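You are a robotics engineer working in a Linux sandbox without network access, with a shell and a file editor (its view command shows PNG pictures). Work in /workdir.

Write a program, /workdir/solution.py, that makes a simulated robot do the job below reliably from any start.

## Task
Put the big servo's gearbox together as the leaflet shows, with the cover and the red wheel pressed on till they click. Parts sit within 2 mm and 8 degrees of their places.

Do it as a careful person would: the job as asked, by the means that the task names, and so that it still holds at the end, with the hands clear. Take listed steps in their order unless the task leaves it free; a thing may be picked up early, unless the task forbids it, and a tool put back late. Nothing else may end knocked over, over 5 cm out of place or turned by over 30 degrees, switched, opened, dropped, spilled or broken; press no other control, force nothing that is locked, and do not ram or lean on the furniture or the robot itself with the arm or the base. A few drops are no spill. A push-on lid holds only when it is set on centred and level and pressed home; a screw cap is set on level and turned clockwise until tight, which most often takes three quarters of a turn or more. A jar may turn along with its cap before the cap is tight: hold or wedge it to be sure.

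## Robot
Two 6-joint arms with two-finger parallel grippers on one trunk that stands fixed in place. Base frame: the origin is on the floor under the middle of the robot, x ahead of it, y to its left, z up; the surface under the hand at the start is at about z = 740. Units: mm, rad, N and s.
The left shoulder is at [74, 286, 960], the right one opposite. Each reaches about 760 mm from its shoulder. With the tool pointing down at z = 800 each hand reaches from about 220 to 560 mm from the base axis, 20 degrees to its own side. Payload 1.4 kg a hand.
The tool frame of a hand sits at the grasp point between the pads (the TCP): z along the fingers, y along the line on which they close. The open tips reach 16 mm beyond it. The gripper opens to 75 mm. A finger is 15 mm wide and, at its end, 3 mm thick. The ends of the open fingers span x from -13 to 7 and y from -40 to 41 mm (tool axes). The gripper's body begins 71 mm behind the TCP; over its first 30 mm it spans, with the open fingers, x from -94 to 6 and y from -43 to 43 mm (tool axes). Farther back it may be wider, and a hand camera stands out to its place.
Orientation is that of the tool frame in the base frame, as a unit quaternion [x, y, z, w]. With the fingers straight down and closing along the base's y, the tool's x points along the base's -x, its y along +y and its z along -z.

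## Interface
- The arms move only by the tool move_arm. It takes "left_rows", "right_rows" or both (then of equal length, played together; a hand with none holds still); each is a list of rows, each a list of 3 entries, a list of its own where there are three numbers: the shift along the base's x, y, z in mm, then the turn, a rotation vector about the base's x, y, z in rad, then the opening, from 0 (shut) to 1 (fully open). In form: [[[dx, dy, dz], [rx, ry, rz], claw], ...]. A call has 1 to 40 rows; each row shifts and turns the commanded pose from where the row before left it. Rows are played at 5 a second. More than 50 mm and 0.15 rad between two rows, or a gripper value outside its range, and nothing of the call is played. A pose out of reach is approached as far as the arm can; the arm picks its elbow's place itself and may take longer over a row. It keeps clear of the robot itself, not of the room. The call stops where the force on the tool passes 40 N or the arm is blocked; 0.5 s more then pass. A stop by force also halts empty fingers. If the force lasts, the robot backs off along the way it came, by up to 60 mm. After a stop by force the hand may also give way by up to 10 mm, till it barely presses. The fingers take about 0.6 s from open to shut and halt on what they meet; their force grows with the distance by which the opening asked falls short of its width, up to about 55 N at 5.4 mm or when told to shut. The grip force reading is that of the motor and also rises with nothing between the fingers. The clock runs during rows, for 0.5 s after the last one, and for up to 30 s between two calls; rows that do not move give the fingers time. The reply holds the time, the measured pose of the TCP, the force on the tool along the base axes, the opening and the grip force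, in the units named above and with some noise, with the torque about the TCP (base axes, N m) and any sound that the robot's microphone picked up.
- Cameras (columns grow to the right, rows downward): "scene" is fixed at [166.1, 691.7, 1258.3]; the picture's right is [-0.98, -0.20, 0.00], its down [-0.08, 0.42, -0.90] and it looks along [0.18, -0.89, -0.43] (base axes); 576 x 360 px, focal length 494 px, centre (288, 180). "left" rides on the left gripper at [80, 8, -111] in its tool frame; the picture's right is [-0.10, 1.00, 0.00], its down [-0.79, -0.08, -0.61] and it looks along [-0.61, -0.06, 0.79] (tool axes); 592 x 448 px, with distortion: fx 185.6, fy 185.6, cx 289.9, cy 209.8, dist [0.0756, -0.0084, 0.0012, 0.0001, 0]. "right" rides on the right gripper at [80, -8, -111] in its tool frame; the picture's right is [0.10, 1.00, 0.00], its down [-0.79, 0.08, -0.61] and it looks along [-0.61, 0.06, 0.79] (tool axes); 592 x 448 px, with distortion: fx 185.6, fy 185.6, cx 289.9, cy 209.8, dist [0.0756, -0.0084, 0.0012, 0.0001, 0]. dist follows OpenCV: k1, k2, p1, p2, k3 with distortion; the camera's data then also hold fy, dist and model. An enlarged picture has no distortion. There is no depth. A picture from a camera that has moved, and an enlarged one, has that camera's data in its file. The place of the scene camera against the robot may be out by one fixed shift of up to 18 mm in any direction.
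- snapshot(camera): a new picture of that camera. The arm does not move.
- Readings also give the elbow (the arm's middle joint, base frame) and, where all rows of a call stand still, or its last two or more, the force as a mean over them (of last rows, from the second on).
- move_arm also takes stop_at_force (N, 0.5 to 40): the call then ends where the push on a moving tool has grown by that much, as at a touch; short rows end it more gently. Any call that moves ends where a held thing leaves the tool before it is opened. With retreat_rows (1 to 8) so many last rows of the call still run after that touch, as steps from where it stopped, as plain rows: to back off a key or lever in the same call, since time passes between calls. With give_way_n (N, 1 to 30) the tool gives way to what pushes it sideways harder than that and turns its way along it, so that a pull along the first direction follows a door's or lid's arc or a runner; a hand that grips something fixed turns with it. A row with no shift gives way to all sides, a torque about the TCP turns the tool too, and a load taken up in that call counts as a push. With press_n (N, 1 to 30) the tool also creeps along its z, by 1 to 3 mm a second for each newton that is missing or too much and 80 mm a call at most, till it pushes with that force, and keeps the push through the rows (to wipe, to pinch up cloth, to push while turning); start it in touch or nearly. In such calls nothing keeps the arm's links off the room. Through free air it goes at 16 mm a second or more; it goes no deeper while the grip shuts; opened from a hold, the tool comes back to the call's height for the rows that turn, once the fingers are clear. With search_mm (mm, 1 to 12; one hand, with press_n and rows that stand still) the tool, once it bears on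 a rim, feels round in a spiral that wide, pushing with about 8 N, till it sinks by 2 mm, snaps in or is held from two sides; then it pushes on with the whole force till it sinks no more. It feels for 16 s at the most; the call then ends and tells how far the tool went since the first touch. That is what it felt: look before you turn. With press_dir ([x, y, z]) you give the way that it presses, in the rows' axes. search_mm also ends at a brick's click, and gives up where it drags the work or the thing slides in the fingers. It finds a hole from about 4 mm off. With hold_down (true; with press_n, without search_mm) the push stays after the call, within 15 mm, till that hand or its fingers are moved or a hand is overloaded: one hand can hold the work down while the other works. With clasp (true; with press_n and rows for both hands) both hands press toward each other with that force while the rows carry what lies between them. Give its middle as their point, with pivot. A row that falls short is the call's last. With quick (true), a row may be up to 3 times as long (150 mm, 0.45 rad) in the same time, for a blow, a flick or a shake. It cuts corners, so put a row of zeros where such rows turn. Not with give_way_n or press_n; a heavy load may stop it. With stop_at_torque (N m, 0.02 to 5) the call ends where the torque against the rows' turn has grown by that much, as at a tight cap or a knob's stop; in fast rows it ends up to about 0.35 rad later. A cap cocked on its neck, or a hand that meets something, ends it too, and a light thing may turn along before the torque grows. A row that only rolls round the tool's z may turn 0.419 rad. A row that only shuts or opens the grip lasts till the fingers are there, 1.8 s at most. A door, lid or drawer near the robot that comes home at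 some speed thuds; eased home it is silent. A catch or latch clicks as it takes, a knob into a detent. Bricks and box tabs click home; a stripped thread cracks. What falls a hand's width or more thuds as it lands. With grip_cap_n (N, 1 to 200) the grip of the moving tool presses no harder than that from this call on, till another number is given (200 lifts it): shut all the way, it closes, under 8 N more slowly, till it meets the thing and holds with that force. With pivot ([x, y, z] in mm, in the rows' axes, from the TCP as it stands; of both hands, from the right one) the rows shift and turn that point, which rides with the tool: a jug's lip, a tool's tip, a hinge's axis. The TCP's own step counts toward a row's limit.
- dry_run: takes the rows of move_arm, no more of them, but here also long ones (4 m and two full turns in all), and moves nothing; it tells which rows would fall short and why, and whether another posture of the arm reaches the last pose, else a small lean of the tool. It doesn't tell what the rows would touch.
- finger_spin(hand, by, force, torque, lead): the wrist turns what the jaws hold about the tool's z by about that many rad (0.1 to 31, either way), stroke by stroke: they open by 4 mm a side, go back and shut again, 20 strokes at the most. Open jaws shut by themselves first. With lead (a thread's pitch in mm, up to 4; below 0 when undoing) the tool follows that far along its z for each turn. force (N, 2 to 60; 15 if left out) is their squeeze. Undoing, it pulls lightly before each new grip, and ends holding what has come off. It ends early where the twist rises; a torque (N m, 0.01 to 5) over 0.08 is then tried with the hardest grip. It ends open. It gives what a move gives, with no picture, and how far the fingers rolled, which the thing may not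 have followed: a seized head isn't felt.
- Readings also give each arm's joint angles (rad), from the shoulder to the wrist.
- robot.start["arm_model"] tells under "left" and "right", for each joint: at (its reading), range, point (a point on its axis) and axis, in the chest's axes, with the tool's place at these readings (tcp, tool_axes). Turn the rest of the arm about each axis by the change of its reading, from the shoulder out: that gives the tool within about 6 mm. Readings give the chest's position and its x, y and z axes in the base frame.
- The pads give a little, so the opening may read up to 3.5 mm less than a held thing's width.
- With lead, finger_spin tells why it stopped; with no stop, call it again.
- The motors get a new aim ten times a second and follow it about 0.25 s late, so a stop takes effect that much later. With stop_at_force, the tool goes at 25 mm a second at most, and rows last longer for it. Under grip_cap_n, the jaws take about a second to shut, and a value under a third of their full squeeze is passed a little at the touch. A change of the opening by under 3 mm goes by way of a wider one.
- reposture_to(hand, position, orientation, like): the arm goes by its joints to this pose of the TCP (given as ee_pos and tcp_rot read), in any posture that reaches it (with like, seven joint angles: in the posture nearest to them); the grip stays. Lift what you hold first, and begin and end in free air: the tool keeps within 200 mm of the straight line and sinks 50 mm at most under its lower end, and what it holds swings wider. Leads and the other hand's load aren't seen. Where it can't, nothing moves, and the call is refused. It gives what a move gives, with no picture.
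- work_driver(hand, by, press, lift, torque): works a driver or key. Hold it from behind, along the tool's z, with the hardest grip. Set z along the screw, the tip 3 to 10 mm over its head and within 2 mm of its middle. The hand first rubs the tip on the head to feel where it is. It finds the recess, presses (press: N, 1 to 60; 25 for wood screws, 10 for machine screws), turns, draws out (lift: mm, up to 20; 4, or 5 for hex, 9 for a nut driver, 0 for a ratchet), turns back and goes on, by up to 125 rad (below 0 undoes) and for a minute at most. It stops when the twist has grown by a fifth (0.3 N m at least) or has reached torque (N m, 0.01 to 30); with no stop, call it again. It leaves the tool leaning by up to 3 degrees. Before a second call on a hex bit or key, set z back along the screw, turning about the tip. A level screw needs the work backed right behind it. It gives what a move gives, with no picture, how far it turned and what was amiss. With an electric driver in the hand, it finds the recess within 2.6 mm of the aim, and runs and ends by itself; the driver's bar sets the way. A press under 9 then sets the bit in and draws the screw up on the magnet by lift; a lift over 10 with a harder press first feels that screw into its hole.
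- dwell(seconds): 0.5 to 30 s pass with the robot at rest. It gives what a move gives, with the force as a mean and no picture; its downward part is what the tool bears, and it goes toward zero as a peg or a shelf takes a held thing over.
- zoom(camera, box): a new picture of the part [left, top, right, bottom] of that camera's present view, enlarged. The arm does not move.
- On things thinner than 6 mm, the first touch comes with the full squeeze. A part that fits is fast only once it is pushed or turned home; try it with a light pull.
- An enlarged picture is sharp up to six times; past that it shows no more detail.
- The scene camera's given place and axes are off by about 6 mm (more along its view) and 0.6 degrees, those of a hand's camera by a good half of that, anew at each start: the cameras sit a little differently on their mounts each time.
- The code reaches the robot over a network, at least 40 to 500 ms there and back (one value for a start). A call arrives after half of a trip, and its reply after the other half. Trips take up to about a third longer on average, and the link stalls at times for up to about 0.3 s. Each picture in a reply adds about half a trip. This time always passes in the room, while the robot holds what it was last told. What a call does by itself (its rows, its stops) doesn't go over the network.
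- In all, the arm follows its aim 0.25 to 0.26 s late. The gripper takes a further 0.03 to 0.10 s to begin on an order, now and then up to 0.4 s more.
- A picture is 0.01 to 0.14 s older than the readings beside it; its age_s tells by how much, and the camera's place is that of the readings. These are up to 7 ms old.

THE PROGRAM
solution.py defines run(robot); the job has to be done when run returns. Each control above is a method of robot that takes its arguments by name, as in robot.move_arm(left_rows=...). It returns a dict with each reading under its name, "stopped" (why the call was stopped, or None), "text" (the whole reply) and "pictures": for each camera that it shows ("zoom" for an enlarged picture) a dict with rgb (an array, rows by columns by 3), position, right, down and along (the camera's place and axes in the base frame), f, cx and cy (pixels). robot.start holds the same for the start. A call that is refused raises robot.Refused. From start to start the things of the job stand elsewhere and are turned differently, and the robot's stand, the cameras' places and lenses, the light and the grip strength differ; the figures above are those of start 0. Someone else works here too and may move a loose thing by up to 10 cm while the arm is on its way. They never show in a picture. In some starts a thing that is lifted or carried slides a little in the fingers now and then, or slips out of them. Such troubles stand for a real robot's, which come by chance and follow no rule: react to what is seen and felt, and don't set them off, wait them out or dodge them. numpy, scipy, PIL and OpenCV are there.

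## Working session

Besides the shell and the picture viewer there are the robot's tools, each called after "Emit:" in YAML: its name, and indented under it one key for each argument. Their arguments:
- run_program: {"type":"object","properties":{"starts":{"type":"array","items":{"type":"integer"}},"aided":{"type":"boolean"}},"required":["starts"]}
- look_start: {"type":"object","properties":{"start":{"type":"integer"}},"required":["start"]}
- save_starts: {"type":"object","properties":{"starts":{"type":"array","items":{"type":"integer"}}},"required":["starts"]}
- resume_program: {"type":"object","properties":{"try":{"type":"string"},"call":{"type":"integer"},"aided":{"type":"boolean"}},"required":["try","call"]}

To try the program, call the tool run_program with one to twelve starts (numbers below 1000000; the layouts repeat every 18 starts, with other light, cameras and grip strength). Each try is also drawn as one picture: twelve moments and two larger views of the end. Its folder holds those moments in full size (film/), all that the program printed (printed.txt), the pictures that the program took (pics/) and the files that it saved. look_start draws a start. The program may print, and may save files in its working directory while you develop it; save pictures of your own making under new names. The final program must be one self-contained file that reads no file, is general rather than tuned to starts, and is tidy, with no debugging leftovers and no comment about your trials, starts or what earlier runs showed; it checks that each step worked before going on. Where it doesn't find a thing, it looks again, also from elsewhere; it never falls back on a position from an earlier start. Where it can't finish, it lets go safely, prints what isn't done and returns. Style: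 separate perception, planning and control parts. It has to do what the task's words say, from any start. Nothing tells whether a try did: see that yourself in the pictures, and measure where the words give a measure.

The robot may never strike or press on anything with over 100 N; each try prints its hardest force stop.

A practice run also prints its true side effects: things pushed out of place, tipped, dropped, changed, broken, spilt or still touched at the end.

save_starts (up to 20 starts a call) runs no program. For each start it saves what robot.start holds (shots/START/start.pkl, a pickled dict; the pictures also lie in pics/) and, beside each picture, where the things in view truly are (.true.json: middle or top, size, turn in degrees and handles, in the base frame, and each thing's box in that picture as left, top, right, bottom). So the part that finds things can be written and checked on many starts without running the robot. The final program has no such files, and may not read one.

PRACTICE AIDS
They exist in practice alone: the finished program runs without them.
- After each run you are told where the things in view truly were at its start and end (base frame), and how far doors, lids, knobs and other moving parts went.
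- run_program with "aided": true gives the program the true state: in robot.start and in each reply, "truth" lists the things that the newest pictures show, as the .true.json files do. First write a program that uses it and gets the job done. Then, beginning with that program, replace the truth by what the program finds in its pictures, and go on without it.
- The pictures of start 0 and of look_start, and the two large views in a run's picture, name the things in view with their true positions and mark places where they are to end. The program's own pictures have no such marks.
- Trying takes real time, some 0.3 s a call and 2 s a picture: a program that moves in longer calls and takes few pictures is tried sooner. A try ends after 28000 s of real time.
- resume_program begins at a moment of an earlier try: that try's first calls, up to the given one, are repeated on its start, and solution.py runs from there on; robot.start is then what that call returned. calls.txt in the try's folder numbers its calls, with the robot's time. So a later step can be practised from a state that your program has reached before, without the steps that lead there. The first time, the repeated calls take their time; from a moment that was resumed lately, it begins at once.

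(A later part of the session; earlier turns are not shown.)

```bash
cd /workdir && cat src/j_job.py
```

```text
# ======================================================================================
# Control: the job
# ======================================================================================

class Job:
    PARKING = (260, 400, 980)
    STATIONS = [((295, 170, 1010), 0.0, -0.25), ((400, 200, 960), -0.7, -0.15), ((260, 180, 950), 0.0, 0.1),
                ((330, 260, 980), 0.2, -0.25)]
    TRAVEL = BENCH + 100
    ATTEMPTS = 10

    def __init__(self, robot):
        self.calibration = Calibration(robot.start)
        self.eyes = Eyes(robot, self.calibration)
        self.arms = [Arm(robot, side, self.calibration) for side in SIDES]
        self.planner = Planner(self.arms, self.calibration)
        self.fitted, self.places, self.views, self.parked = [], {}, [], set()
        self.assembly = SERVO

    @property
    def fixtures(self):
        return [] if self.calibration.servo is None else [(self.assembly, self.calibration.servo)]

    # ---- getting about

    def rise(self, arm, height=TRAVEL + FINGERTIP + 10):
        if arm.tool[2, 3] < height - 3:
            arm.go(arm.within_reach(pose([0, 0, height - arm.tool[2, 3]]) @ arm.tool), step=25)

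    def park(self, arm):
        if arm not in self.parked:
            self.rise(arm)
            position = np.multiply(self.PARKING, [1, arm.sign, 1])
            arm.go(hand_pose(position, arm.heading(position)))
            self.parked.add(arm)

    def call_up(self, arm):
        """Gets the other arm out of the way."""
        for other in self.arms:
            if other is not arm:
                self.park(other)
        self.parked.discard(arm)

    # ---- finding things

    def survey(self, station):
        """Looks at the bench from above with both hands."""
        position, yaw, pitch = station
        for arm in sorted(self.arms, key=lambda one: one.sign * one.tool[1, 3]):
            self.rise(arm)
            arm.go(arm.within_reach(hand_pose(np.multiply(position, [1, arm.sign, 1]), arm.sign * yaw, pitch)), opening=FULL_OPENING)
        self.parked.clear()
        self.views = [self.eyes.ahead(arm) for arm in self.arms]

    def find_servo(self):
        for station in self.STATIONS:
            self.survey(station)
            for arm, wide in zip(self.arms, self.views):
                guess = search([wide], SERVO)
                if guess is not None:
                    view = self.eyes.close(arm, corners_of(SERVO, guess), 20)
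                    fit = servo_sighting(view, guess)
                    if fit is not None:
                        self.calibration.add(arm.side, view.joints, fit, True)
            if self.calibration.servo is not None:
                return
        raise Lost("the servo is not found")

    def calibrate(self, arm):
        """Looks at the servo from several sides, to learn where this hand truly is."""
        self.call_up(arm)
        knows_mount, sightings = False, 0
        for turn, height, pitch in ((0, 135, 0), (1, 115, 0), (-1, 110, 0), (0, 110, -0.35), (0.5, 150, -0.2), (-0.5, 130, -0.2)):
            above = self.calibration.servo[:3, 3] + [0, 0, height]
            outward = (above - arm.chain.points[0]) * [1, 1, 0]
            above -= unit(outward) * max(np.linalg.norm(outward) - 480, 0)
            arm.go(arm.within_reach(hand_pose(above, arm.heading(above) + turn, pitch)), opening=FULL_OPENING)
            knows_mount = knows_mount or self.eyes.learn_mount(arm)
            slack = 12 if sightings else 35
            view = self.eyes.close(arm, corners_of(SERVO, self.calibration.servo), slack)
            sightings += self.eyes.learn_servo(view, slack)
            if knows_mount and sightings == 4:
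                return
        if not knows_mount or sightings < 2:
            raise Lost(f"the {arm.side} camera does not make out the servo and its own fingers")

    def note_parts(self):
        for part in PARTS[len(self.fitted):]:
            self.places[part] = search(self.views, part.model, self.fixtures)

    def find(self, part):
        for station in self.STATIONS * 2:
            if self.places.get(part) is not None:
                break
            self.survey(station)
            self.note_parts()
        if self.places[part] is None:
            raise NotFound(f"the {part.name} is not found")
        return self.places[part]

    def look_around(self, arm, part):
        """Looks for a part that is not where it was, from where the hand is."""
        self.rise(arm)
        self.places[part] = search([self.eyes.wide(arm)], part.model, self.fixtures)

    def bare_spots(self, part):
        self.survey(self.STATIONS[0])
        return bare_spots(self.views, self.fixtures, part.model.radius + 22)

    # ---- handling a part

    def look_at(self, arm, part, place, slack):
        view = self.eyes.close(arm, corners_of(part.model, place), slack + 6)
        seen = measure(view, part.model, place, self.fixtures, slack)
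        if seen is None:
            raise Lost(f"the {part.name} is not where it was")
        self.places[part] = upright(seen[:3, 3], yaw_of(seen))
        return self.places[part]

    def pick(self, part, move):
        """Takes the part from the bench and returns the watch on it."""
        arm, place = move.arm, self.places[part]

        def over(height):
            return pose([0, 0, height]) @ grasp_pose(part, place, move.yaw, move.pitch)

        self.call_up(arm)
        self.rise(arm)
        arm.go(arm.within_reach(over(self.TRAVEL - BENCH)), arm.within_reach(over(50)), opening=part.opening)
        place = self.look_at(arm, part, place, 22)
        arm.go(over(14), step=15)
        place = self.look_at(arm, part, place, 7)
        arm.go(over(1), step=8, free=False)
        tolerance = np.array([np.inf, 0.8, np.inf, 1.5, 1.2, np.inf if part.round else 1.5])
        for _ in range(3):
            place = self.look_at(arm, part, place, 4)
            if (arm.miss(inverse(over(0)) @ place, place)[1] < 1.5 * tolerance).all():
                break
            arm.steer(inverse(over(0)) @ place, place, tolerance)
        arm.grip(0, 6)
        if not part.held_at(arm.width):
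            raise Lost(f"the fingers have missed the {part.name}")
        in_hand = inverse(arm.tool) @ place
        in_hand[1, 3] = 0
        self.places[part] = None
        watch = Watch(self.eyes, arm, part.model, in_hand, self.assembly)
        self.rise(arm, self.TRAVEL + arm.tool[2, 3] - BENCH)
        watch.look_at_part()
        return watch

    def let_go(self, arm, part):
        """Opens the fingers and draws them straight up."""
        arm.grip(min(part.width + 9, part.opening))
        arm.go(arm.within_reach(pose([0, 0, 40]) @ arm.tool), step=12)

    def put_down(self, part, watch, spot, yaw):
        arm = watch.arm
        if part.round:
            spot = spot @ upright(0, yaw - hand_yaw(spot @ inverse(watch.in_hand)))
        tool = spot @ inverse(watch.in_hand)
        self.rise(arm, self.TRAVEL + tool[2, 3] - BENCH)
        arm.go(arm.within_reach(pose([0, 0, self.TRAVEL - BENCH]) @ tool), pose([0, 0, 12]) @ tool, step=30)
        arm.touch_down(watch.place[:3, 3], 20)
        self.places[part] = upright(watch.place[:3, 3], yaw_of(watch.place))
        self.let_go(arm, part)

    def seated(self, arm, part):
        """Looks whether the part sits in its seat."""
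        servo = self.calibration.servo
        view = self.eyes.close(arm, apply(servo, Watch.BODY), 25)
        fit = view.fit(self.assembly, [servo], [(part.model, servo @ part.seat)], (3, 3, 3, 0.005, 0.005, 0.02), 8, 0.7)
        servo = view.camera @ fit.place if fit.share > 0.5 else servo
        place = measure(view, part.model, servo @ part.seat, [(self.assembly, servo)], 4)
        if place is None:
            return False
        miss = inverse(servo @ part.seat) @ place
        return np.linalg.norm(miss[:2, 3]) < 2 and miss[2, 3] < 3 and tilt_of(miss) < 0.1

    def attempt(self, part):
        """Moves the part once. True if it has ended in its seat."""
        place = self.find(part)
        others = [(other.model, where) for other, where in self.places.items() if other is not part and where is not None]
        move = self.planner.plan(part, place, self.fixtures + others, lambda: self.bare_spots(part))
        arm, watch = move.arm, None
        try:
            watch = self.pick(part, move)
            if move.spot is not None:
                self.put_down(part, watch, move.spot, move.final_yaw)
                return False
            Fitter(arm, part, watch, move.final_yaw).fit()
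            self.let_go(arm, part)
            if self.seated(arm, part):
                return True
            raise Lost(f"the {part.name} does not sit right")
        except (Lost, Stuck, Unreachable) as trouble:
            print(trouble)
            if watch is not None and arm.opening == 0 and part.held_at(arm.width):
                self.put_down(part, watch, upright([*place[:2, 3], BENCH], yaw_of(place)), move.yaw)
            else:
                arm.grip(part.opening, 3)
                self.look_around(arm, part)
            return False

    def do(self):
        self.find_servo()
        for arm in sorted(self.arms, key=lambda one: -one.sign * self.calibration.servo[1, 3]):
            self.calibrate(arm)
        self.note_parts()
        for part in PARTS:
            if not any(self.attempt(part) for _ in range(self.ATTEMPTS)):
                raise Stuck(f"the {part.name} could not be fitted")
            self.fitted.append(part)
            self.assembly = assembled(self.fitted)

    def finish(self):
        for arm in self.arms:
            self.park(arm)


def run(robot):
    job = Job(robot)
    try:
        job.do()
        print("The gearbox is together.")
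    except (Lost, NotFound, Stuck, Unreachable) as trouble:
        print(f"Stopped: {trouble}. Not fitted: {', '.join(part.name for part in PARTS if part not in job.fitted)}.")
    job.finish()
```

```bash
cd /workdir && cat src/i_fitter.py
```

```text
# ======================================================================================
# Control: putting a held part into its seat
# ======================================================================================

class Stuck(Exception):
    pass


class Fitter:
    """Lowers a held part onto the servo by eye, and presses it home if it snaps."""

    SHIFTS = [(0, 0), (0, 0), (0.9, 0), (-0.9, 0), (0, 0.9), (0, -0.9)]

    def __init__(self, arm, part, watch, yaw):
        self.arm, self.part, self.watch, self.yaw = arm, part, watch, yaw
        self.tolerance = np.array([np.inf, np.inf, np.inf, 0.45, 0.45, np.inf if part.round else 0.6])

    @property
    def height(self):
        return self.watch.relative[2, 3]

    def tool_for(self, height, shift=None):
        """The tool pose that holds the part level over its seat or, with a shift, on the shoulder's arc through its gate."""
        above = self.watch.servo @ pose([self.part.x, 0, height])
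        if shift is not None:
            swing = self.arm.jacobian(above[:3, 3])[:3, SHOULDER]
            above = pose(swing * [1, 1, 0] / swing[2] * (height - self.part.gate)) @ above @ pose([*shift, 0])
        if self.part.round:
            turn = wrap(self.yaw - hand_yaw(above @ inverse(self.watch.in_hand)))
            above = above @ upright(0, turn - wrap(turn, self.part.model.period))
        return above @ inverse(self.watch.in_hand)

    def approach(self):
        self.arm.go(self.arm.within_reach(self.tool_for(self.part.touch + 34)))
        self.watch.look()
        self.arm.go(self.tool_for(self.part.touch + 17), step=12)
        self.watch.look()

    def gate(self, shift):
        """The pose in which the part passes its gate."""
        yaw = yaw_of(self.watch.relative) if self.part.round else 0
        return self.watch.servo @ upright([self.part.x + shift[0], shift[1], self.part.gate], yaw)

    def align(self, shift):
        """Nudges the wrist until the shoulder's arc would take the part through its gate. True if it would."""
        for allowed in (1.2, 1.4, 1.6, 2, 2.5):
            miss = self.arm.miss(self.watch.in_hand, self.gate(shift))[1] / self.tolerance
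            if not self.part.touch + 0.5 < self.height < self.part.touch + 14 or miss.max() > 16:
                break
            if miss.max() < allowed:
                return True
            self.arm.steer(self.watch.in_hand, self.gate(shift), self.tolerance)
            self.watch.look()
        return False

    def enter(self, shift):
        """Steers the part over its gate and lowers it. True once it has passed."""
        for _ in range(3):
            self.arm.go(self.tool_for(self.part.touch + 7, shift), step=6, free=False)
            self.watch.look()
            if self.align(shift):
                break
            self.back_off()
        else:
            return False
        for beyond in (0.014, 0.024):
            turns = self.arm.miss(self.watch.in_hand, self.gate(shift))[0]
            self.arm.ease(np.eye(6)[SHOULDER] * (max(turns[SHOULDER], 0) + beyond))
            self.watch.look()
            if self.height < self.part.gate - 2.2:
                return True
        return False

    def back_off(self):
        self.arm.go(pose([0, 0, max(self.part.touch + 17 - self.height, 8)]) @ self.arm.tool, step=6, free=False)
        self.watch.look(afresh=True)

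    def sink(self):
        """Slides the part down its guide, rocking it where it catches. True once it rests on its seat."""
        shoves, lowest = [4, 5, 6, 7, 8], self.part.home + (3.0 if self.part.snaps else 1.5)
        for _ in range(12):
            before, point = self.height, self.watch.place[:3, 3]
            if before < lowest:
                return True
            self.arm.lower(point, min(before - self.part.home + 1, 6))
            self.watch.look()
            if before - self.height < 0.7 and self.height > lowest:
                if not shoves:
                    break
                x, y = (self.gate((0, 0)) - self.watch.place)[:2, 3]
                self.arm.wiggle(point, 2.0, shoves.pop(0), np.arctan2(y, x) + np.array([0, np.pi / 2]))
                self.watch.look()
        return False

    def press(self):
        """Presses harder and harder until the part is heard to snap in."""
        for force in (10, 18, 23, 27, 30, 33, 36):
            snapped_before = self.snapped
            self.arm.push(self.watch.place[:3, 3], force, 2)
            if snapped_before:
                break
        self.arm.push(self.watch.place[:3, 3], 0, 2)
        return self.snapped

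    @property
    def snapped(self):
        return "snap" in self.arm.heard or "click" in self.arm.heard

    def fit(self):
        self.approach()
        self.arm.heard = ""
        for shift in self.SHIFTS:
            if self.enter(shift) and self.sink() and (not self.part.snaps or self.press()):
                return
            self.back_off()
        raise Stuck(f"the {self.part.name} does not go into its seat")
```

```bash
cd /workdir && cat src/f_arm.py
```

```text
# ======================================================================================
# Control: one arm with its gripper
# ======================================================================================

FULL_OPENING = 75.0
DOWN = np.diag([-1.0, 1.0, -1.0])
WAIST, SHOULDER, ELBOW, WRIST_PITCH, WRIST_YAW, WRIST_ROLL = range(6)


def hand_pose(position, yaw, pitch=0.0):
    """Fingers down, with the wrist on the side that yaw points to. pitch swings the tips toward the camera."""
    return pose(position, rot_matrix([0, 0, yaw]) @ rot_matrix([0, pitch, 0]) @ DOWN)


def hand_yaw(tool):
    return yaw_of(tool @ pose(rotation=DOWN))


class Unreachable(Exception):
    pass


class Arm:
    """Moves an arm in the calibrated frame.

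    Each joint is a spring between its aim and its angle, held by friction. trail has, for either
    direction, how far the aim is ahead of a sliding joint; it is learnt as the arm moves.
    """

    STIFFNESS = 1000.0 * np.array([80, 80, 80, 10, 10, 10])
    FRICTION = np.array([0.005, 0.029, 0.018, 0.013, 0.012, 0.017])
    SAG = np.array([0, 0.003, 0.005, 0, 0, 0])
    STICTION = 0.010
    STRAIGHTEST = 0.48

    def __init__(self, robot, side, calibration):
        self.robot, self.side, self.calibration = robot, side, calibration
        self.chain, self.sign = calibration.chains[side], 1 if side == "left" else -1
        self.aim, self.aim_unsure = self.chain.home.copy(), False
        self.trail = np.array([-self.FRICTION, self.FRICTION]) - self.SAG
        self.kick = np.full((2, 6), 0.004)
        self.opening = FULL_OPENING
        self.heard = ""
        self.note(robot.start)
        self.rest = self.joints

    def note(self, reply):
        rough = np.array(reply[self.side + "_joint angles"])[JOINTS]
        self.joints = self.chain.blend(tool_reading(reply, self.side), rough)
        self.width = reply[self.side + "_grip_width"]
        self.force = np.array(reply.get(self.side + "_mean force", reply[self.side + "_wrist_force"]), float)
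        self.heard += str(reply.get("heard", ""))
        self.reply = reply

    @property
    def tool(self):
        return self.calibration.tool(self.side, self.joints)

    @property
    def camera(self):
        return self.calibration.camera(self.side, self.joints)

    def heading(self, point):
        """The direction from the shoulder to a point."""
        return np.arctan2(point[1] - self.chain.points[0, 1], point[0] - self.chain.points[0, 0])

    def jacobian(self, point):
        return self.chain.jacobian(self.joints + self.calibration.zeros(self.side), point)[1]

    def lead(self, direction):
        """How far the aim has to be ahead of joints that slide in the given direction (-1 to 1 each)."""
        return self.trail.mean(0) + np.asarray(direction) * (self.trail[1] - self.trail[0]) / 2

    def joints_for(self, target, near=None):
        """The joint readings at which the tool is at target, or None."""
        zeros = self.calibration.zeros(self.side)
        if near is None:
            near = self.natural(target)
        joints = self.chain.solve(target, near + zeros)
        if joints is None or self.chain.margin(joints - zeros) < 0.04 or (joints - zeros)[ELBOW] < self.STRAIGHTEST:
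            return None
        return joints - zeros

    def natural(self, target):
        """Elbow-up joint angles that face target, with the wrist turned to its yaw."""
        reach = target[:3, 3] - self.chain.points[0]
        home = self.chain.tool[:3, 3] - self.chain.points[0]
        swing = wrap(np.arctan2(reach[1], reach[0]) - np.arctan2(home[1], home[0]))
        roll = yaw_of(target) - yaw_of(self.chain.tool) - swing
        joints = np.array([self.chain.home[0] + swing * np.sign(self.chain.axes[0, 2]), 0.7, 1.4, 1.0, np.pi / 2, 0])
        joints[5] = wrap(self.chain.home[5] + roll * np.sign(self.chain.axes[5, 2]))
        return joints

    def goal_for(self, target):
        goal = self.joints_for(target)
        if goal is None:
            raise Unreachable(f"the {self.side} arm cannot reach {target[:3, 3].round()}")
        return goal

    def within_reach(self, target):
        """The target, with the fingers leaning away from the shoulder as far as it takes to reach it."""
        across = unit(np.cross(target[:3, 3] - self.chain.points[0], [0, 0, 1]))
        for lean in np.arange(0, 0.9, 0.05):
            leaning = pose(target[:3, 3], rot_matrix(across * lean) @ target[:3, :3])
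            joints = self.joints_for(leaning)
            if joints is not None and self.chain.margin(joints) > 0.1:
                return leaning
        return target

    def play(self, path, opening=None, **options):
        """Commands the joint angles of path, one row each, or more where a row would be too long."""
        self.opening = self.opening if opening is None else float(np.clip(opening, 0, FULL_OPENING))
        aims = [self.aim]
        for aim in np.clip(path, self.chain.range[:, 0] + 0.002, self.chain.range[:, 1] - 0.002):
            step = offset(self.chain.forward(aims[-1]), self.chain.forward(aim))
            count = int(max(np.linalg.norm(step[:3]) / 46, np.linalg.norm(step[3:]) / 0.14)) + 1
            aims += list(np.linspace(aims[-1], aim, count + 1)[1:])
        for first in range(0, len(aims) - 1, 40):
            poses = [self.chain.forward(aim) for aim in aims[first:first + 41]]
            rows = [[(b[:3, 3] - a[:3, 3]).tolist(), rot_vector(b[:3, :3] @ a[:3, :3].T).tolist(), self.opening / FULL_OPENING]
                    for a, b in zip(poses, poses[1:])]
            self.note(self.robot.move_arm(**{self.side + "_rows": rows}, **options))
            self.aim = aims[first + len(rows)]
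            if self.reply["stopped"]:
                self.aim, self.rest, self.aim_unsure = self.joints + self.lead(0), self.joints, True
                break
        return self.reply

    def line(self, start, goal, step):
        """Joint angles that take the tool along a straight line, easing in and out."""
        a, b = self.chain.forward(start), self.chain.forward(goal)
        shift, sweep = b[:3, 3] - a[:3, 3], np.abs(goal - start)
        count = int(max(np.linalg.norm(shift) / step, sweep[WAIST] / 0.12, np.linalg.norm(offset(a, b)[3:]) / 0.125)) + 3
        speeds = np.minimum(np.minimum(np.arange(count) + 1, np.arange(count, 0, -1)), 3.0)
        path = []
        for share in np.cumsum(speeds) / speeds.sum():
            near = start + share * (goal - start)
            joints = self.chain.solve(pose(a[:3, 3] + share * shift, self.chain.forward(near)[:3, :3]), near)
            path.append(near if joints is None or self.chain.margin(joints) < 0.02 else joints)
        return path

    def go(self, *targets, opening=None, step=40.0, free=True):
        """Takes the tool through the targets in straight lines, with the aim led ahead by the friction."""
        path, start = [], self.joints
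        for target in targets:
            line = self.line(start, self.goal_for(target), step)
            travel = line[-1] - ([start] + line)[len(line) // 2 - 1]
            lead = self.lead(np.sign(travel) * (np.abs(travel) > 0.003))
            path += [joints + lead for joints in [start] + line]
            start = line[-1]
        stopped = self.play(path + path[-1:], opening)["stopped"]
        self.settle()
        if free and not stopped and (self.aim_unsure or np.abs(travel[:WRIST_PITCH]).max() < 0.15):
            self._learn(np.sign(travel) * (np.abs(travel) > 0.01))

    def settle(self):
        """Waits until the joints have come to rest."""
        for _ in range(6):
            before = self.joints
            self.note(self.robot.dwell(seconds=0.5))
            if np.abs(self.joints - before).max() < 0.004:
                break
        self.rest = self.joints

    def _learn(self, direction):
        """Puts the surplus lead of joints that have slid freely down to their friction or, after a stop, to the aim."""
        surplus = (self.aim - self.joints - self.lead(direction)) * (direction != 0)
        if self.aim_unsure:
            self.aim, self.aim_unsure = self.aim - surplus, not direction[[WAIST, SHOULDER, ELBOW]].all()
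        else:
            self.trail += np.clip(surplus, -0.015, 0.015) * (0.18 + 0.07 * np.array([-direction, direction]))

    def grip(self, opening, rows=5, **options):
        """Moves the fingers while the joints rest in the middle of their friction."""
        return self.play([self.rest + self.lead(0)] * rows, opening, **options)

    def turns_for(self, point, shift, yaw=0.0):
        """The turns of shoulder and wrist that shift a point of the hand and turn it about the vertical."""
        used = [SHOULDER, WRIST_PITCH, WRIST_YAW, WRIST_ROLL]
        turns = np.zeros(6)
        turns[used] = np.linalg.solve(self.jacobian(point)[np.ix_([0, 1, 2, 5], used)], np.r_[shift, yaw])
        return turns

    def creep(self, turns):
        """Turns joints by less than they would jump when they break loose, with a short pulse whose height is learnt."""
        way, wanted = np.sign(turns), np.minimum(np.abs(turns), 0.008)
        which, before = ((way > 0).astype(int), np.arange(6)), self.joints
        self.play([self.rest + self.lead(way) + way * (self.kick[which] + 2.5 * wanted), self.rest + self.lead(0)])
        self.rest = np.where(way, self.joints, self.rest)
        self.kick[which] += np.clip(1.2 * (wanted - (self.joints - before) * way), -0.006, 0.005) * np.abs(way)
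        self.kick = np.clip(self.kick, -0.012, 0.03)

    def miss(self, held, goal):
        """The turns that take a frame in the hand to the position and yaw of goal, and the mm that each of them makes."""
        place = self.tool @ held
        turns = self.turns_for(place[:3, 3], (goal - place)[:3, 3], wrap(yaw_of(goal) - yaw_of(place)))
        lever = np.linalg.norm(self.jacobian(place[:3, 3])[:3], axis=0)
        lever[WRIST_ROLL] = 30
        return turns, np.abs(turns * lever)

    def steer(self, held, goal, tolerance):
        """Nudges each joint until its share of the miss is within its tolerance."""
        for _ in range(10):
            turns, miss = self.miss(held, goal)
            if (miss < tolerance).all():
                break
            self.creep(turns * (miss > 0.8 * tolerance))

    def ease(self, turns):
        """Slides joints by a little. If the hand is blocked, it pushes with a few newtons at most."""
        aim = np.where(turns, self.joints, self.rest) + self.lead(np.sign(turns)) + turns
        self.play([(self.aim + aim) / 2, aim])
        self.rest = np.where(turns, self.joints, self.rest)

    def lower(self, point, depth):
        """Eases a point of the hand straight down, by depth or a little more."""
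        turns = self.turns_for(point, [0, 0, -depth]) * np.isin(range(6), [SHOULDER, WRIST_PITCH])
        self.ease(turns + self.STICTION * np.eye(6)[SHOULDER])

    def touch_down(self, point, depth):
        """Lowers a point of the hand in small steps until it comes to rest on something, by depth at most."""
        for _ in range(int(depth / 4)):
            before = self.tool[2, 3]
            self.lower(point, 4.5)
            if before - self.tool[2, 3] < 1:
                break

    def push(self, point, force, rows=3):
        """Presses a point of the hand down with force. Each joint is wound up by its share, so the hand stays put."""
        wind_up = self.jacobian(point)[:3].T @ [0, 0, -force] / self.STIFFNESS
        aim = self.rest + wind_up + self.lead(np.eye(6)[SHOULDER])
        return self.play(list(np.linspace(self.aim, aim, rows + 1)[1:]) + [aim] * 2)

    def wiggle(self, point, force, shove, angles):
        """Shoves a point of the hand to and fro along each of the angles while it bears down with force."""
        wind_up = self.jacobian(point)[:3].T / self.STIFFNESS[:, None]
        middle = self.rest + wind_up @ [0, 0, -force] + self.lead(np.eye(6)[SHOULDER])
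        path = [middle]
        for angle in angles:
            swing = wind_up @ [shove * np.cos(angle), shove * np.sin(angle), 0]
            path += [middle + share * swing for share in (0.6, 1, 1, 0, -0.6, -1, -1, 0)]
        return self.play(path + [middle])
```

```bash
cd /workdir && cat src/a_geometry.py src/b_tracker.py
```

```text
import cv2
import numpy as np
from scipy.spatial import ConvexHull
from scipy.spatial.transform import Rotation


# ======================================================================================
# Geometry: poses are 4 x 4 matrices, lengths are mm, angles are rad
# ======================================================================================

def rot_matrix(vector):
    return cv2.Rodrigues(np.asarray(vector, float).reshape(3, 1))[0]


def rot_vector(matrix):
    return Rotation.from_matrix(matrix).as_rotvec()


def pose(position=(0, 0, 0), rotation=None):
    result = np.eye(4)
    result[:3, 3] = position
    if rotation is not None:
        result[:3, :3] = rotation
    return result


def upright(position, yaw=0.0):
    return pose(position, rot_matrix([0, 0, yaw]))


def inverse(t):
    return pose(-t[:3, :3].T @ t[:3, 3], t[:3, :3].T)


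def apply(t, points):
    return np.asarray(points, float) @ t[:3, :3].T + t[:3, 3]


def nudged(t, step):
    """The pose shifted by step[:3] and turned by step[3:], both in its own axes."""
    return t @ pose(step[:3], rot_matrix(step[3:]))


def offset(a, b):
    """The step that nudges pose a into pose b."""
    d = inverse(a) @ b
    return np.r_[d[:3, 3], rot_vector(d[:3, :3])]


def yaw_of(t):
    return np.arctan2(t[1, 0], t[0, 0])


def tilt_of(t):
    return np.arccos(np.clip(t[2, 2], -1, 1))


def wrap(angle, period=2 * np.pi):
    return (angle + period / 2) % period - period / 2


def unit(v):
    return v / np.maximum(np.linalg.norm(v, axis=-1, keepdims=True), 1e-9)


class Solid:
    """A convex body of one material, with the planes and edges of its hull."""

    def __init__(self, material, points):
        self.material = material
        self.points = np.asarray(points, float)
        hull = ConvexHull(self.points)
        self.planes = np.unique(hull.equations.round(6), axis=0)
        ends, faces = [], []
        for i, (triangle, neighbours) in enumerate(zip(hull.simplices, hull.neighbors)):
            for k, j in enumerate(neighbours):
                if j > i and hull.equations[i, :3] @ hull.equations[j, :3] < 0.99999:
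                    ends.append(np.delete(triangle, k))
                    faces.append(hull.equations[[i, j]])
        self.ends = np.array(ends)
        self.faces = np.array(faces)

    def outline(self, eye, spacing):
        """Points on the silhouette seen from eye, and the outward direction at each."""
        facing = self.faces[:, :, :3] @ eye + self.faces[:, :, 3] > 0
        rim = facing[:, 0] != facing[:, 1]
        a, b = self.points[self.ends[rim, 0]], self.points[self.ends[rim, 1]]
        outward = unit(np.cross(b - a, a - eye))
        outward *= np.sign(np.sum(outward * self.faces[rim, :, :3].sum(1), 1))[:, None]
        length = np.linalg.norm(b - a, axis=1)
        end = np.cumsum(length)
        along = np.arange(spacing / 2, end[-1] if len(end) else 0, spacing)
        k = np.searchsorted(end, along)
        share = (end[k] - along) / length[k]
        return b[k] + (a[k] - b[k]) * share[:, None], outward[k]

    def hit(self, eye, rays):
        """How far along each ray from eye the body is entered (inf where it is missed)."""
        rate = rays @ self.planes[:, :3].T
        gap = self.planes[:, :3] @ eye + self.planes[:, 3]
        reach = -gap / np.where(np.abs(rate) < 1e-12, 1e-12, rate)
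        enter = np.where(rate < 0, reach, 0).max(1)
        leave = np.where(rate >= 0, reach, np.inf).min(1)
        return np.where(enter < leave, enter, np.inf)


class Cog(Solid):
    """A toothed disc. Its outline is the edge of its top face, tooth by tooth.

    With plain sides, which look like the top, it is the lower edge on the near side instead.
    """

    def __init__(self, material, teeth, root, tip, bottom, top, foot=0.62, crown=0.34, plain_sides=False):
        super().__init__(material, ring([(tip - 0.2, bottom), (tip - 0.2, top)], 24))
        angle = (np.arange(teeth)[:, None] + np.array([-foot, -crown, crown, foot]) / 2).ravel() * 2 * np.pi / teeth
        radius = np.tile([root, tip, tip, root], teeth)
        self.rim = np.c_[radius * np.cos(angle), radius * np.sin(angle), np.full(len(angle), top)]
        self.drop = top - bottom if plain_sides else 0.0
        self.blurred = lathe(material, [((root + tip) / 2, z) for z in (top - self.drop - 0.1, top)], sides=32)

    def outline(self, eye, spacing):
        following = np.roll(self.rim, -1, 0)
        points, outward = (self.rim + following) / 2, unit(np.cross(following - self.rim, [0, 0, 1]))
        if not self.drop:
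            return points, outward
        nearness = np.sum(unit(points[:, :2]) * unit((eye - points)[:, :2]), 1)
        points[nearness > 0, 2] -= self.drop
        keep = (np.abs(nearness) > 0.6) | (np.arange(len(points)) % 4 == 1)
        return points[keep], outward[keep]


def ring(profile, sides, x=0.0, y=0.0):
    angle = np.arange(sides) * 2 * np.pi / sides
    grow = 2 / (1 + np.cos(np.pi / sides))
    return [(x + grow * r * np.cos(a), y + grow * r * np.sin(a), z) for r, z in profile for a in angle]


def block(material, half_x, half_y, bottom, top, chamfer, x=0.0, rounded=False):
    """An upright box with chamfered or rounded top and side edges."""
    ways = unit(np.array([(1, 0, 0), (0, 1, 0), (0, 0, 1)] + rounded * [(1, 1, 0), (1, 0, 1), (0, 1, 1)], float))
    upper = np.array([half_x, half_y, top]) + chamfer * (ways - 1)
    corner = list(upper) + [(a, b, bottom) for a, b, _ in upper[ways[:, 2] == 0]]
    return Solid(material, [(x + sx * a, sy * b, z) for a, b, z in corner for sx in (1, -1) for sy in (1, -1)])


def lathe(material, profile, x=0.0, y=0.0, sides=20):
    """An upright round body from (radius, height) pairs."""
    return Solid(material, ring(profile, sides, x, y))


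# ======================================================================================
# Perception: fitting the outline of a model to an enlarged picture
# ======================================================================================

CHANNELS = {"light": (1 / 3, 1 / 3, 1 / 3), "blue": (-1, 0, 1), "brass": (0.6, 0.4, -1), "red": (1, -0.5, -0.5)}
LIGHTER = {("screw", "plate"), ("ring", "cover"), ("nylon", "bench"), ("nylon", "plate"), ("nylon", "case")}
DARKER = {("plate", "bench"), ("cover", "bench"), ("cover", "deck"), ("cover", "nylon"), ("finger", "bench"),
          ("pin", "deck"), ("hole", "ring"), ("bore", "nylon")}
CHANNEL_NAMES = list(CHANNELS)


def contrast(inside, outside):
    """The channel and the sign of the step between two materials, or None if it is unreliable."""
    if outside == "finger":
        return None
    if (inside, outside) == ("hole", "red"):
        return CHANNEL_NAMES.index("red"), -1
    for colour in ("blue", "red", "brass"):
        if (inside == colour) != (outside == colour):
            return CHANNEL_NAMES.index(colour), 1 if inside == colour else -1
    if (inside, outside) in LIGHTER:
        return 0, 1
    return (0, -1) if (inside, outside) in DARKER else None


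class Picture:
    """A picture with its lens. camera is the pose that the robot reports for it."""

    def __init__(self, data):
        self.rgb = np.asarray(data["rgb"], np.float32)
        self.size = np.array(self.rgb.shape[1::-1])
        self.focal = float(data["f"])
        self.centre = np.array([data["cx"], data["cy"]]) - 0.5
        self.distortion = np.array(data.get("dist", np.zeros(5)), float)
        axes = np.array([data["right"], data["down"], data["along"]]).T
        self.camera = pose(data["position"], Rotation.from_matrix(axes).as_matrix())
        self._planes = {}

    def project(self, points):
        """The pixels of points that are given in the camera's axes."""
        flat = points[..., :2] / np.maximum(points[..., 2:], 1e-3)
        if self.distortion.any():
            r2 = np.minimum(np.sum(flat ** 2, -1, keepdims=True), 5.0)
            flat = flat * (1 + self.distortion[0] * r2 + self.distortion[1] * r2 ** 2)
        return flat * self.focal + self.centre

    def plane(self, channel, blur=0.8):
        if (channel, blur) not in self._planes:
            mixed = self.rgb @ np.array(CHANNELS[CHANNEL_NAMES[channel]], np.float32)
            self._planes[channel, blur] = cv2.GaussianBlur(mixed, (0, 0), blur)
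        return self._planes[channel, blur]

    def slope(self, channel, blur, border):
        """The direction of the channel's gradient, fading where it is weak, with a border of zeros."""
        if (channel, blur, border) not in self._planes:
            plane = self.plane(channel, blur)
            slope = np.array([cv2.Sobel(plane, -1, 1, 0), cv2.Sobel(plane, -1, 0, 1)]) / 8
            slope /= np.sqrt(np.sum(slope ** 2, 0) + (7 / blur) ** 2)
            self._planes[channel, blur, border] = np.pad(slope, ((0, 0), (border, border), (border, border)))
        return self._planes[channel, blur, border]

    def sample(self, channel, pixels, blur=0.8):
        pixels = np.asarray(pixels, np.float32)
        return cv2.remap(self.plane(channel, blur), pixels[..., 0], pixels[..., 1], cv2.INTER_CUBIC,
                         borderMode=cv2.BORDER_REPLICATE)


class Edges:
    """The outline points of a model that a picture should show, with the contrast due at each."""

    def __init__(self, picture, solids, place, others=(), spacing=1.5):
        self.picture = picture
        eye = inverse(place)[:3, 3]
        outlines = [solid.outline(eye, spacing) for solid in solids]
        points, outward = (np.vstack(part) for part in zip(*outlines))
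        owner = np.repeat(np.arange(len(solids)), [len(p) for p, _ in outlines])
        bodies = [(solid, place) for solid in solids] + list(others)
        materials = [solid.material for solid, _ in bodies] + ["bench"]
        shifts = np.array([-0.1, -0.6, 0.1, 0.6, 1.6])
        rays = apply(place, (points + shifts[:, None, None] * outward).reshape(-1, 3))
        depth = [solid.hit(inverse(t)[:3, 3], rays @ t[:3, :3]) for solid, t in bodies]
        depth = np.array(depth + [np.full(len(rays), 1e6)]).reshape(len(materials), len(shifts), -1)
        toothed = np.array([isinstance(solid, Cog) for solid in solids])[owner]
        depth[owner[toothed], :, toothed] = np.array([0.999, 0.999, np.inf, np.inf, np.inf])
        first = depth.argmin(0)
        near_finger = (np.array(materials)[first] == "finger") & (np.array(materials)[owner] != "finger")
        rule = np.zeros((len(points), 2), int)
        for k in np.flatnonzero((first[0] == owner) & ~near_finger.any(0)):
            inside, deeper, outside, farther = (materials[i] for i in first[:4, k])
            if toothed[k]:
                rule[k] = (0, 1) if first[1, k] == owner[k] and inside == "nylon" else (0, 0)
                rule[k] = (CHANNEL_NAMES.index("brass"), 1) if first[1, k] == owner[k] and inside == "brass" else rule[k]
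            elif inside == deeper and contrast(inside, outside) == contrast(inside, farther):
                rule[k] = contrast(inside, outside) or (0, 0)
        pixels = picture.project(apply(place, points))
        keep = (rule[:, 1] != 0) & (pixels > 4).all(1) & (pixels < picture.size - 5).all(1)
        self.points, self.outward, self.owner, self.toothed = points[keep], outward[keep], owner[keep], toothed[keep]
        self.channel, self.sign = rule[keep].T

    def __len__(self):
        return len(self.points)

    def seen(self, place):
        """The pixels of the points and the outward normals there."""
        pixels = self.picture.project(apply(place, self.points))
        return pixels, unit(self.picture.project(apply(place, self.points + 0.01 * self.outward)) - pixels)

    def search(self, place, reach, blur=0.8):
        """The strongest fitting step across each point: its pixel, the normal and its strength."""
        pixels, normals = self.seen(place)
        steps = np.arange(-reach - 1, reach + 1.01, 0.5)
        line = pixels[:, None] + normals[:, None] * steps[:, None]
        profile = np.zeros(line.shape[:2], np.float32)
        for channel in np.unique(self.channel):
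            profile[self.channel == channel] = self.picture.sample(channel, line[self.channel == channel], blur)
        slope, steps = (profile[:, :-2] - profile[:, 2:]) * self.sign[:, None], steps[1:-1]
        row = np.arange(len(self))
        k = (slope * (1 - 0.4 * (steps / reach) ** 2))[:, 1:-1].argmax(1) + 1
        for _ in range(2):
            k = np.clip(k + (slope[row, k + 1] > slope[row, k]) - (slope[row, k - 1] > slope[row, k]), 1, len(steps) - 2)
        before, peak, after = slope[row, k - 1], slope[row, k], slope[row, k + 1]
        at = steps[k] + 0.5 * np.clip(0.5 * (before - after) / np.minimum(before - 2 * peak + after, -1e-6), -1, 1)
        return pixels + normals * at[:, None], normals, np.where((peak >= before) & (peak >= after), peak, 0)

    def jacobian(self, place, normals):
        """How far each point moves along its normal for a nudge of the model."""
        q = apply(place, self.points)
        pull = np.c_[normals, -np.sum(normals * q[:, :2], 1) / q[:, 2]] * self.picture.focal / q[:, 2:]
        pull = pull @ place[:3, :3]
        return np.c_[pull, np.cross(self.points, pull)]

    def best_shift(self, place, reach, blur):
        """The model moved across the view to where its outline fits best, and the score there."""
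        if len(self) < 12:
            return place, -1.0
        pixels, normals = self.seen(place)
        pixels = np.clip(pixels, 0, self.picture.size - 1)
        span = 2 * reach + 1
        score = np.zeros((span, span), np.float32)
        for channel in np.unique(self.channel):
            slope = self.picture.slope(channel, blur, reach)
            mine = self.channel == channel
            for (u, v), (a, b) in zip(pixels[mine].round().astype(int), normals[mine] * self.sign[mine, None]):
                score -= a * slope[0, v:v + span, u:u + span] + b * slope[1, v:v + span, u:u + span]
        v, u = np.unravel_index(score.argmax(), score.shape)
        scale = apply(place, self.points)[:, 2].mean() / self.picture.focal
        return pose([(u - reach) * scale, (v - reach) * scale, 0]) @ place, score.max() / len(self)


class Fit:
    """A model's pose in the camera's axes, the share of its outline found there and its weight matrix."""

    def __init__(self, place, share=0.0, weight=None, count=0):
        self.place, self.share, self.count = place, share, count
        self.weight = np.zeros((6, 6)) if weight is None else weight


def refine(picture, solids, place, others, spread, reaches, anchor=None, blur=0.8, spacing=1.5):
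    """Moves a model onto the nearest edges, held to the anchor pose by the given standard deviations."""
    anchor = place if anchor is None else anchor
    prior = np.diag(1 / np.square(spread))
    fit = Fit(place)
    for reach in reaches:
        edges = Edges(picture, solids, place, others, spacing)
        if len(edges) < 12:
            return Fit(place)
        target, normals, strength = edges.search(place, reach, blur)
        found = strength > 1.6 / blur
        for round_ in range(4):
            miss = np.sum((target - picture.project(apply(place, edges.points))) * normals, 1)
            jacobian = edges.jacobian(place, normals)
            scale = max(reach / (2 + 1.5 * round_), 0.6)
            weighted = jacobian.T * found / (1 + (miss / scale) ** 2) ** 2 / (2 * scale) ** 2
            step = np.linalg.solve(weighted @ jacobian + prior, weighted @ miss + prior @ offset(place, anchor))
            place = nudged(place, step)
        fit = Fit(place, np.mean(found & (np.abs(miss) < 1.2)), weighted @ jacobian, len(edges))
    return fit


def match(picture, model, guesses, others, spread, slack, enough=0.85):
    """The best fit of a model near any of the guessed poses, which may be off by slack mm across the view."""
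    scale = picture.focal / guesses[0][2, 3]
    reach = int(min(slack * scale + 2, 200))
    blur = max(model.grain * scale, 0.8)
    near = [int(np.ceil(share * blur + 1)) for share in (2.5, 1.8, 1.0)] + [2]
    far = [3 * near[0], 2 * near[0]] + near

    def shifted(place):
        return Edges(picture, model.solids, place, others, model.spacing).best_shift(place, reach, blur)

    def starts():
        first = shifted(guesses[0])
        if first[1] > 0.45:
            yield first[0], near
        trials = [shifted(nudged(guess, [0, 0, 0, 0, 0, turn])) for guess in guesses for turn in model.turns]
        trials.sort(key=lambda trial: -trial[1])
        yield from [(trials[0][0], near), (trials[0][0], far)] + [(place, near) for place, _ in trials[1:4]]

    best = Fit(guesses[0])
    for place, reaches in starts():
        fit = refine(picture, model.solids, place, others, spread, reaches, spacing=model.spacing)
        best = fit if fit.share > best.share else best
        if best.share > enough:
            break
    return best
```

```bash
cd /workdir && cat src/c_models.py src/d_kinematics.py
```

```text
# ======================================================================================
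# Perception: the shapes of the servo, its parts and the fingers
# ======================================================================================

BENCH = 740.0
DECK = 51.2
MOTOR_PINION, MIDDLE_PIN, OUTPUT_PIN = 25.15, 9.0, -10.1


class Model:
    """Solids in a frame whose origin is the middle of the underside.

    grain is the size of the finest detail that a fit has to tell apart. The teeth or holes repeat
    so many times around, and a fit tries so many turns within one such period.
    """

    def __init__(self, name, solids, grain, repeats=1, trials=1, spacing=1.0):
        self.name, self.solids, self.grain, self.spacing = name, solids, grain, spacing
        self.period = 2 * np.pi / repeats
        self.turns = wrap(np.arange(trials) * self.period / trials, self.period)
        points = np.vstack([solid.points for solid in solids])
        self.height = points[:, 2].max()
        self.radius = np.linalg.norm(points[:, :2], axis=1).max()

    def at(self, place):
        return [(solid, place) for solid in self.solids]

    def plain(self):
        """The model as it looks from afar, where teeth and small holes blur."""
        return Model(self.name, [s.blurred if isinstance(s, Cog) else s for s in self.solids if s.material != "hole"], 0.6)


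def servo_solids():
    solids = [block("plate", 56.05, 32, 0, 7.1, 1), block("case", 35, 19, 7.1, 23.7, 0.76),
              block("blue", 35, 18.96, 23.72, 44.93, 0.76), block("deck", 31.88, 15.72, 44.93, DECK, 1.57),
              lathe("brass", [(3.13, DECK), (3.13, 54.8)], MOTOR_PINION),
              lathe("pin", [(2.44, DECK), (2.44, 59.0), (1.2, 61.0)], OUTPUT_PIN),
              lathe("pin", [(1.74, DECK), (1.74, 60.1), (1.0, 61.8)], MIDDLE_PIN)]
    solids += [block("case", 3.5, 14.3, 7.1, 25.3, 1, x) for x in (-38.5, 38.5)]
    return solids + [lathe("screw", [(3.06, 7.1), (3.06, 7.4)], x, y, 12) for x in (-48.2, 48.2) for y in (-24.1, 24.1)]


def nylon_solids():
    return [Cog("nylon", 52, 12.46, 13.49, 0, 3.62), lathe("nylon", [(5.48, 3.62), (5.48, 12.06)]),
            lathe("bore", [(2.01, 12.06), (2.01, 12.16)])]


def brass_solids():
    return [Cog("brass", 50, 13.55, 14.48, 4.29, 10.01, 0.5, 0.42, True), lathe("brass", [(4.44, 0), (4.44, 20.5)]),
            lathe("pin", [(3.5, 20.5), (3.5, 25.0), (2.37, 27.1)])]


def cover_solids():
    return [block("cover", 34.93, 18.83, 0, 22.2, 1.55, rounded=True),
            lathe("ring", [(7.9, 22.1), (7.9, 22.75)], OUTPUT_PIN, sides=32)]


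def wheel_solids():
    holes = [(0, 0, 1.5)] + [(11 * np.cos(a), 11 * np.sin(a), 1.3) for a in np.arange(12) * np.pi / 6]
    return ([lathe("red", [(15, 6.9), (15, 11)], sides=48), lathe("red", [(7.35, 0), (7.35, 6.9)])]
            + [lathe("hole", [(r, 11), (r, 11.1)], x, y, 8) for x, y, r in holes])


SERVO = Model("servo", servo_solids(), 0.6, spacing=1.5)
NYLON = Model("nylon gear", nylon_solids(), 0.16, 52, 3)
BRASS = Model("output gear", brass_solids(), 0.16, 50, 3)
COVER = Model("cover", cover_solids(), 0.6)
WHEEL = Model("red wheel", wheel_solids(), 0.35, 12, 6)


class Part:
    """A part and how it is fitted. Heights are those of its underside, in the servo's frame.

    It may first touch the servo at touch, has to be centred at gate and ends at home.
    The fingertips hold it at tips above its underside, where it is width wide.
    """

    def __init__(self, model, x, touch, gate, home, tips, width, opening, snaps=False):
        self.model, self.name, self.round = model, model.name, model is not COVER
        self.x, self.touch, self.gate, self.home = x, touch, gate, home
        self.tips, self.width, self.opening, self.snaps = tips, width, opening, snaps
        self.seat = pose([x, 0, home])

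    def held_at(self, width):
        return self.width - 4.5 < width < self.width + 2


PARTS = [Part(NYLON, MIDDLE_PIN, 62.0, 62.0, DECK, 6.2, 10.9, 30),
         Part(BRASS, OUTPUT_PIN, 61.2, 61.2, DECK, 13.2, 8.8, 26),
         Part(COVER, 0.0, 62.0, 57.0, 44.9, 8.5, 38.0, 58, snaps=True),
         Part(WHEEL, OUTPUT_PIN, 79.5, 79.5, 71.8, 3.5, 30.0, 48, snaps=True)]


def assembled(parts):
    """The servo with these parts in their seats."""
    added = [Solid(solid.material, apply(part.seat, solid.points)) for part in parts for solid in part.model.solids]
    return Model("servo", SERVO.solids + added, SERVO.grain, spacing=SERVO.spacing)


FINGERTIP, PAD_MIDDLE = 16.0, -2.0
FINGER_SECTIONS = [  # z, front x, back x, then y beyond half the opening: inner and outer front, outer and inner back
    (FINGERTIP, 4.46, -8.33, -0.1, 2.8, 2.8, 0.0), (-11.28, 4.69, -32.23, 0.44, 7.52, 3.17, 0.87),
    (-46.29, 4.46, -59.66, 2.3, 22.28, 16.62, 2.6), (-62.0, 6.5, -90.0, 3.1, 23.9, 23.9, 5.2)]


def fingers(width):
    """Both fingers in the tool frame."""
    rims = [[(x, width / 2 + y, z) for x, y in zip((front, front, back, back), ys)] for z, front, back, *ys in FINGER_SECTIONS]
    return Model("fingers", [Solid("finger", np.array(a + b) * [1, side, 1]) for side in (1, -1) for a, b in zip(rims, rims[1:])], 0.6)


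# ======================================================================================
# Perception: where the hands and their cameras truly are
# ======================================================================================

SIDES = ("left", "right")
JOINTS = [0, 1, 3, 4, 5, 6]


class Chain:
    """The six joints of one arm."""

    def __init__(self, start, side):
        model = start["arm_model"][side]
        chest = pose(start["chest position"], Rotation.from_matrix(np.array(start["chest axes"], float).T).as_matrix())
        self.home = np.array(model["at"])[JOINTS]
        self.range = np.array(model["range"])[JOINTS]
        self.points = apply(chest, np.array(model["point"])[JOINTS])
        self.axes = unit(np.array(model["axis"])[JOINTS] @ chest[:3, :3].T)
        self.tool = chest @ pose(model["tcp"], Rotation.from_matrix(np.array(model["tool_axes"]).T).as_matrix())

    def links(self, joints):
        """The tool's pose, and a point on each joint's axis with that axis."""
        frame, points, axes = np.eye(4), [], []
        for point, axis, turn in zip(self.points, self.axes, joints - self.home):
            points.append(apply(frame, point))
            axes.append(frame[:3, :3] @ axis)
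            rotation = rot_matrix(axis * turn)
            frame = frame @ pose(point - rotation @ point, rotation)
        return frame @ self.tool, np.array(points), np.array(axes)

    def forward(self, joints):
        return self.links(joints)[0]

    def jacobian(self, joints, point=None):
        """The tool's pose, and the shift of a point on it with its turn, in base axes, per rad of each joint."""
        tool, points, axes = self.links(joints)
        point = tool[:3, 3] if point is None else point
        return tool, np.vstack([np.cross(axes, point - points).T, axes.T])

    def solve(self, target, joints):
        """The joint angles for a tool pose, found from the given ones, or None if it is out of reach."""
        joints = np.array(joints, float)
        scale = np.array([1, 1, 1, 200, 200, 200])
        for _ in range(30):
            tool, jacobian = self.jacobian(joints)
            miss = np.r_[target[:3, 3] - tool[:3, 3], rot_vector(target[:3, :3] @ tool[:3, :3].T)] * scale
            if np.abs(miss).max() < 0.01:
                return joints
            jacobian *= scale[:, None]
            step = np.linalg.solve(jacobian.T @ jacobian + np.eye(6), jacobian.T @ miss)
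            joints += step * min(1, 0.4 / np.abs(step).max())
        return None

    def blend(self, reading, joints):
        """The joint angles that agree best with a reading of the tool's pose and the coarser one of the joints."""
        tool, jacobian = self.jacobian(joints)
        trust = 1 / np.array([0.1] * 3 + [0.001] * 3)
        miss = np.r_[reading[:3, 3] - tool[:3, 3], rot_vector(reading[:3, :3] @ tool[:3, :3].T)] * trust
        jacobian *= trust[:, None]
        return joints + np.linalg.solve(jacobian.T @ jacobian + np.eye(6) / 0.001 ** 2, jacobian.T @ miss)

    def margin(self, joints):
        """How far the joints are from their nearest stop."""
        return min((joints - self.range[:, 0]).min(), (self.range[:, 1] - joints).min())


def tool_reading(reply, side):
    return pose(reply[side + "_ee_pos"], Rotation.from_quat(reply[side + "_tcp_rot"]).as_matrix())


class Calibration:
    """Estimates each joint's zero error, each camera's mount and the servo's place from all sightings."""

    SPREAD = np.r_[[0.05] * 6, [3.0] * 3, [0.007] * 3]
    ARM_NOISE = np.diag(np.square([0.7, 0.7, 0.7, 0.004, 0.004, 0.004]))
    FINGER_NOISE = np.diag(np.square([0.2, 0.2, 0.2, 0.003, 0.003, 0.003]))

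    def __init__(self, start):
        self.chains = {side: Chain(start, side) for side in SIDES}
        self.given_mounts = {side: inverse(tool_reading(start, side)) @ Picture(start["pictures"][side]).camera for side in SIDES}
        self.errors = {side: np.zeros(12) for side in SIDES}
        self.servo = None
        self.sightings = []

    def zeros(self, side):
        return self.errors[side][:6]

    def mount(self, side):
        return nudged(self.given_mounts[side], self.errors[side][6:])

    def tool(self, side, joints):
        return self.chains[side].forward(joints + self.zeros(side))

    def camera(self, side, joints):
        return self.tool(side, joints) @ self.mount(side)

    def add(self, side, joints, fit, of_servo):
        """Takes in a sighting of the servo or of the hand's own fingers."""
        noise = np.linalg.inv(fit.weight + np.diag([1e-2] * 3 + [1e2] * 3)) + (self.ARM_NOISE if of_servo else self.FINGER_NOISE)
        self.sightings.append((side, joints, fit.place, np.linalg.inv(noise), of_servo))
        if of_servo and self.servo is None:
            seen = self.camera(side, joints) @ fit.place
            self.servo = upright([seen[0, 3], seen[1, 3], BENCH], yaw_of(seen))
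        for _ in range(3):
            self._improve()

    def _improve(self):
        values = np.r_[self.errors["left"], self.errors["right"], 0, 0, 0 if self.servo is None else self.servo[2, 3] - BENCH, 0]
        normal = np.diag(1 / np.square(np.r_[self.SPREAD, self.SPREAD, 100, 100, 1.0, 1]))
        pull = -normal @ values
        for side, joints, place, weight, of_servo in self.sightings:
            first = 12 * SIDES.index(side)
            jacobian = np.zeros((6, 28))
            turn = place[:3, :3].T
            jacobian[:3, first + 6:first + 12] = turn @ np.c_[np.eye(3), np.cross(np.eye(3), place[:3, 3]).T]
            jacobian[3:, first + 9:first + 12] = turn
            if of_servo:
                seen = self.camera(side, joints) @ place
                arm = self.chains[side].jacobian(joints + self.zeros(side), seen[:3, 3])[1]
                jacobian[:, first:first + 6] = np.vstack([seen[:3, :3].T @ arm[:3], seen[:3, :3].T @ arm[3:]])
                jacobian[[0, 1, 2, 5], [24, 25, 26, 27]] = -1
                miss = offset(seen, self.servo)
            else:
                miss = offset(self.mount(side) @ place, np.eye(4))
            weight = weight / (1 + miss @ weight @ miss / 40)
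            normal += jacobian.T @ weight @ jacobian
            pull += jacobian.T @ weight @ miss
        step = np.linalg.solve(normal, pull)
        self.errors = {"left": self.errors["left"] + step[:12], "right": self.errors["right"] + step[12:24]}
        if self.servo is not None:
            self.servo = nudged(self.servo, np.r_[step[24:27], 0, 0, step[27]])
```

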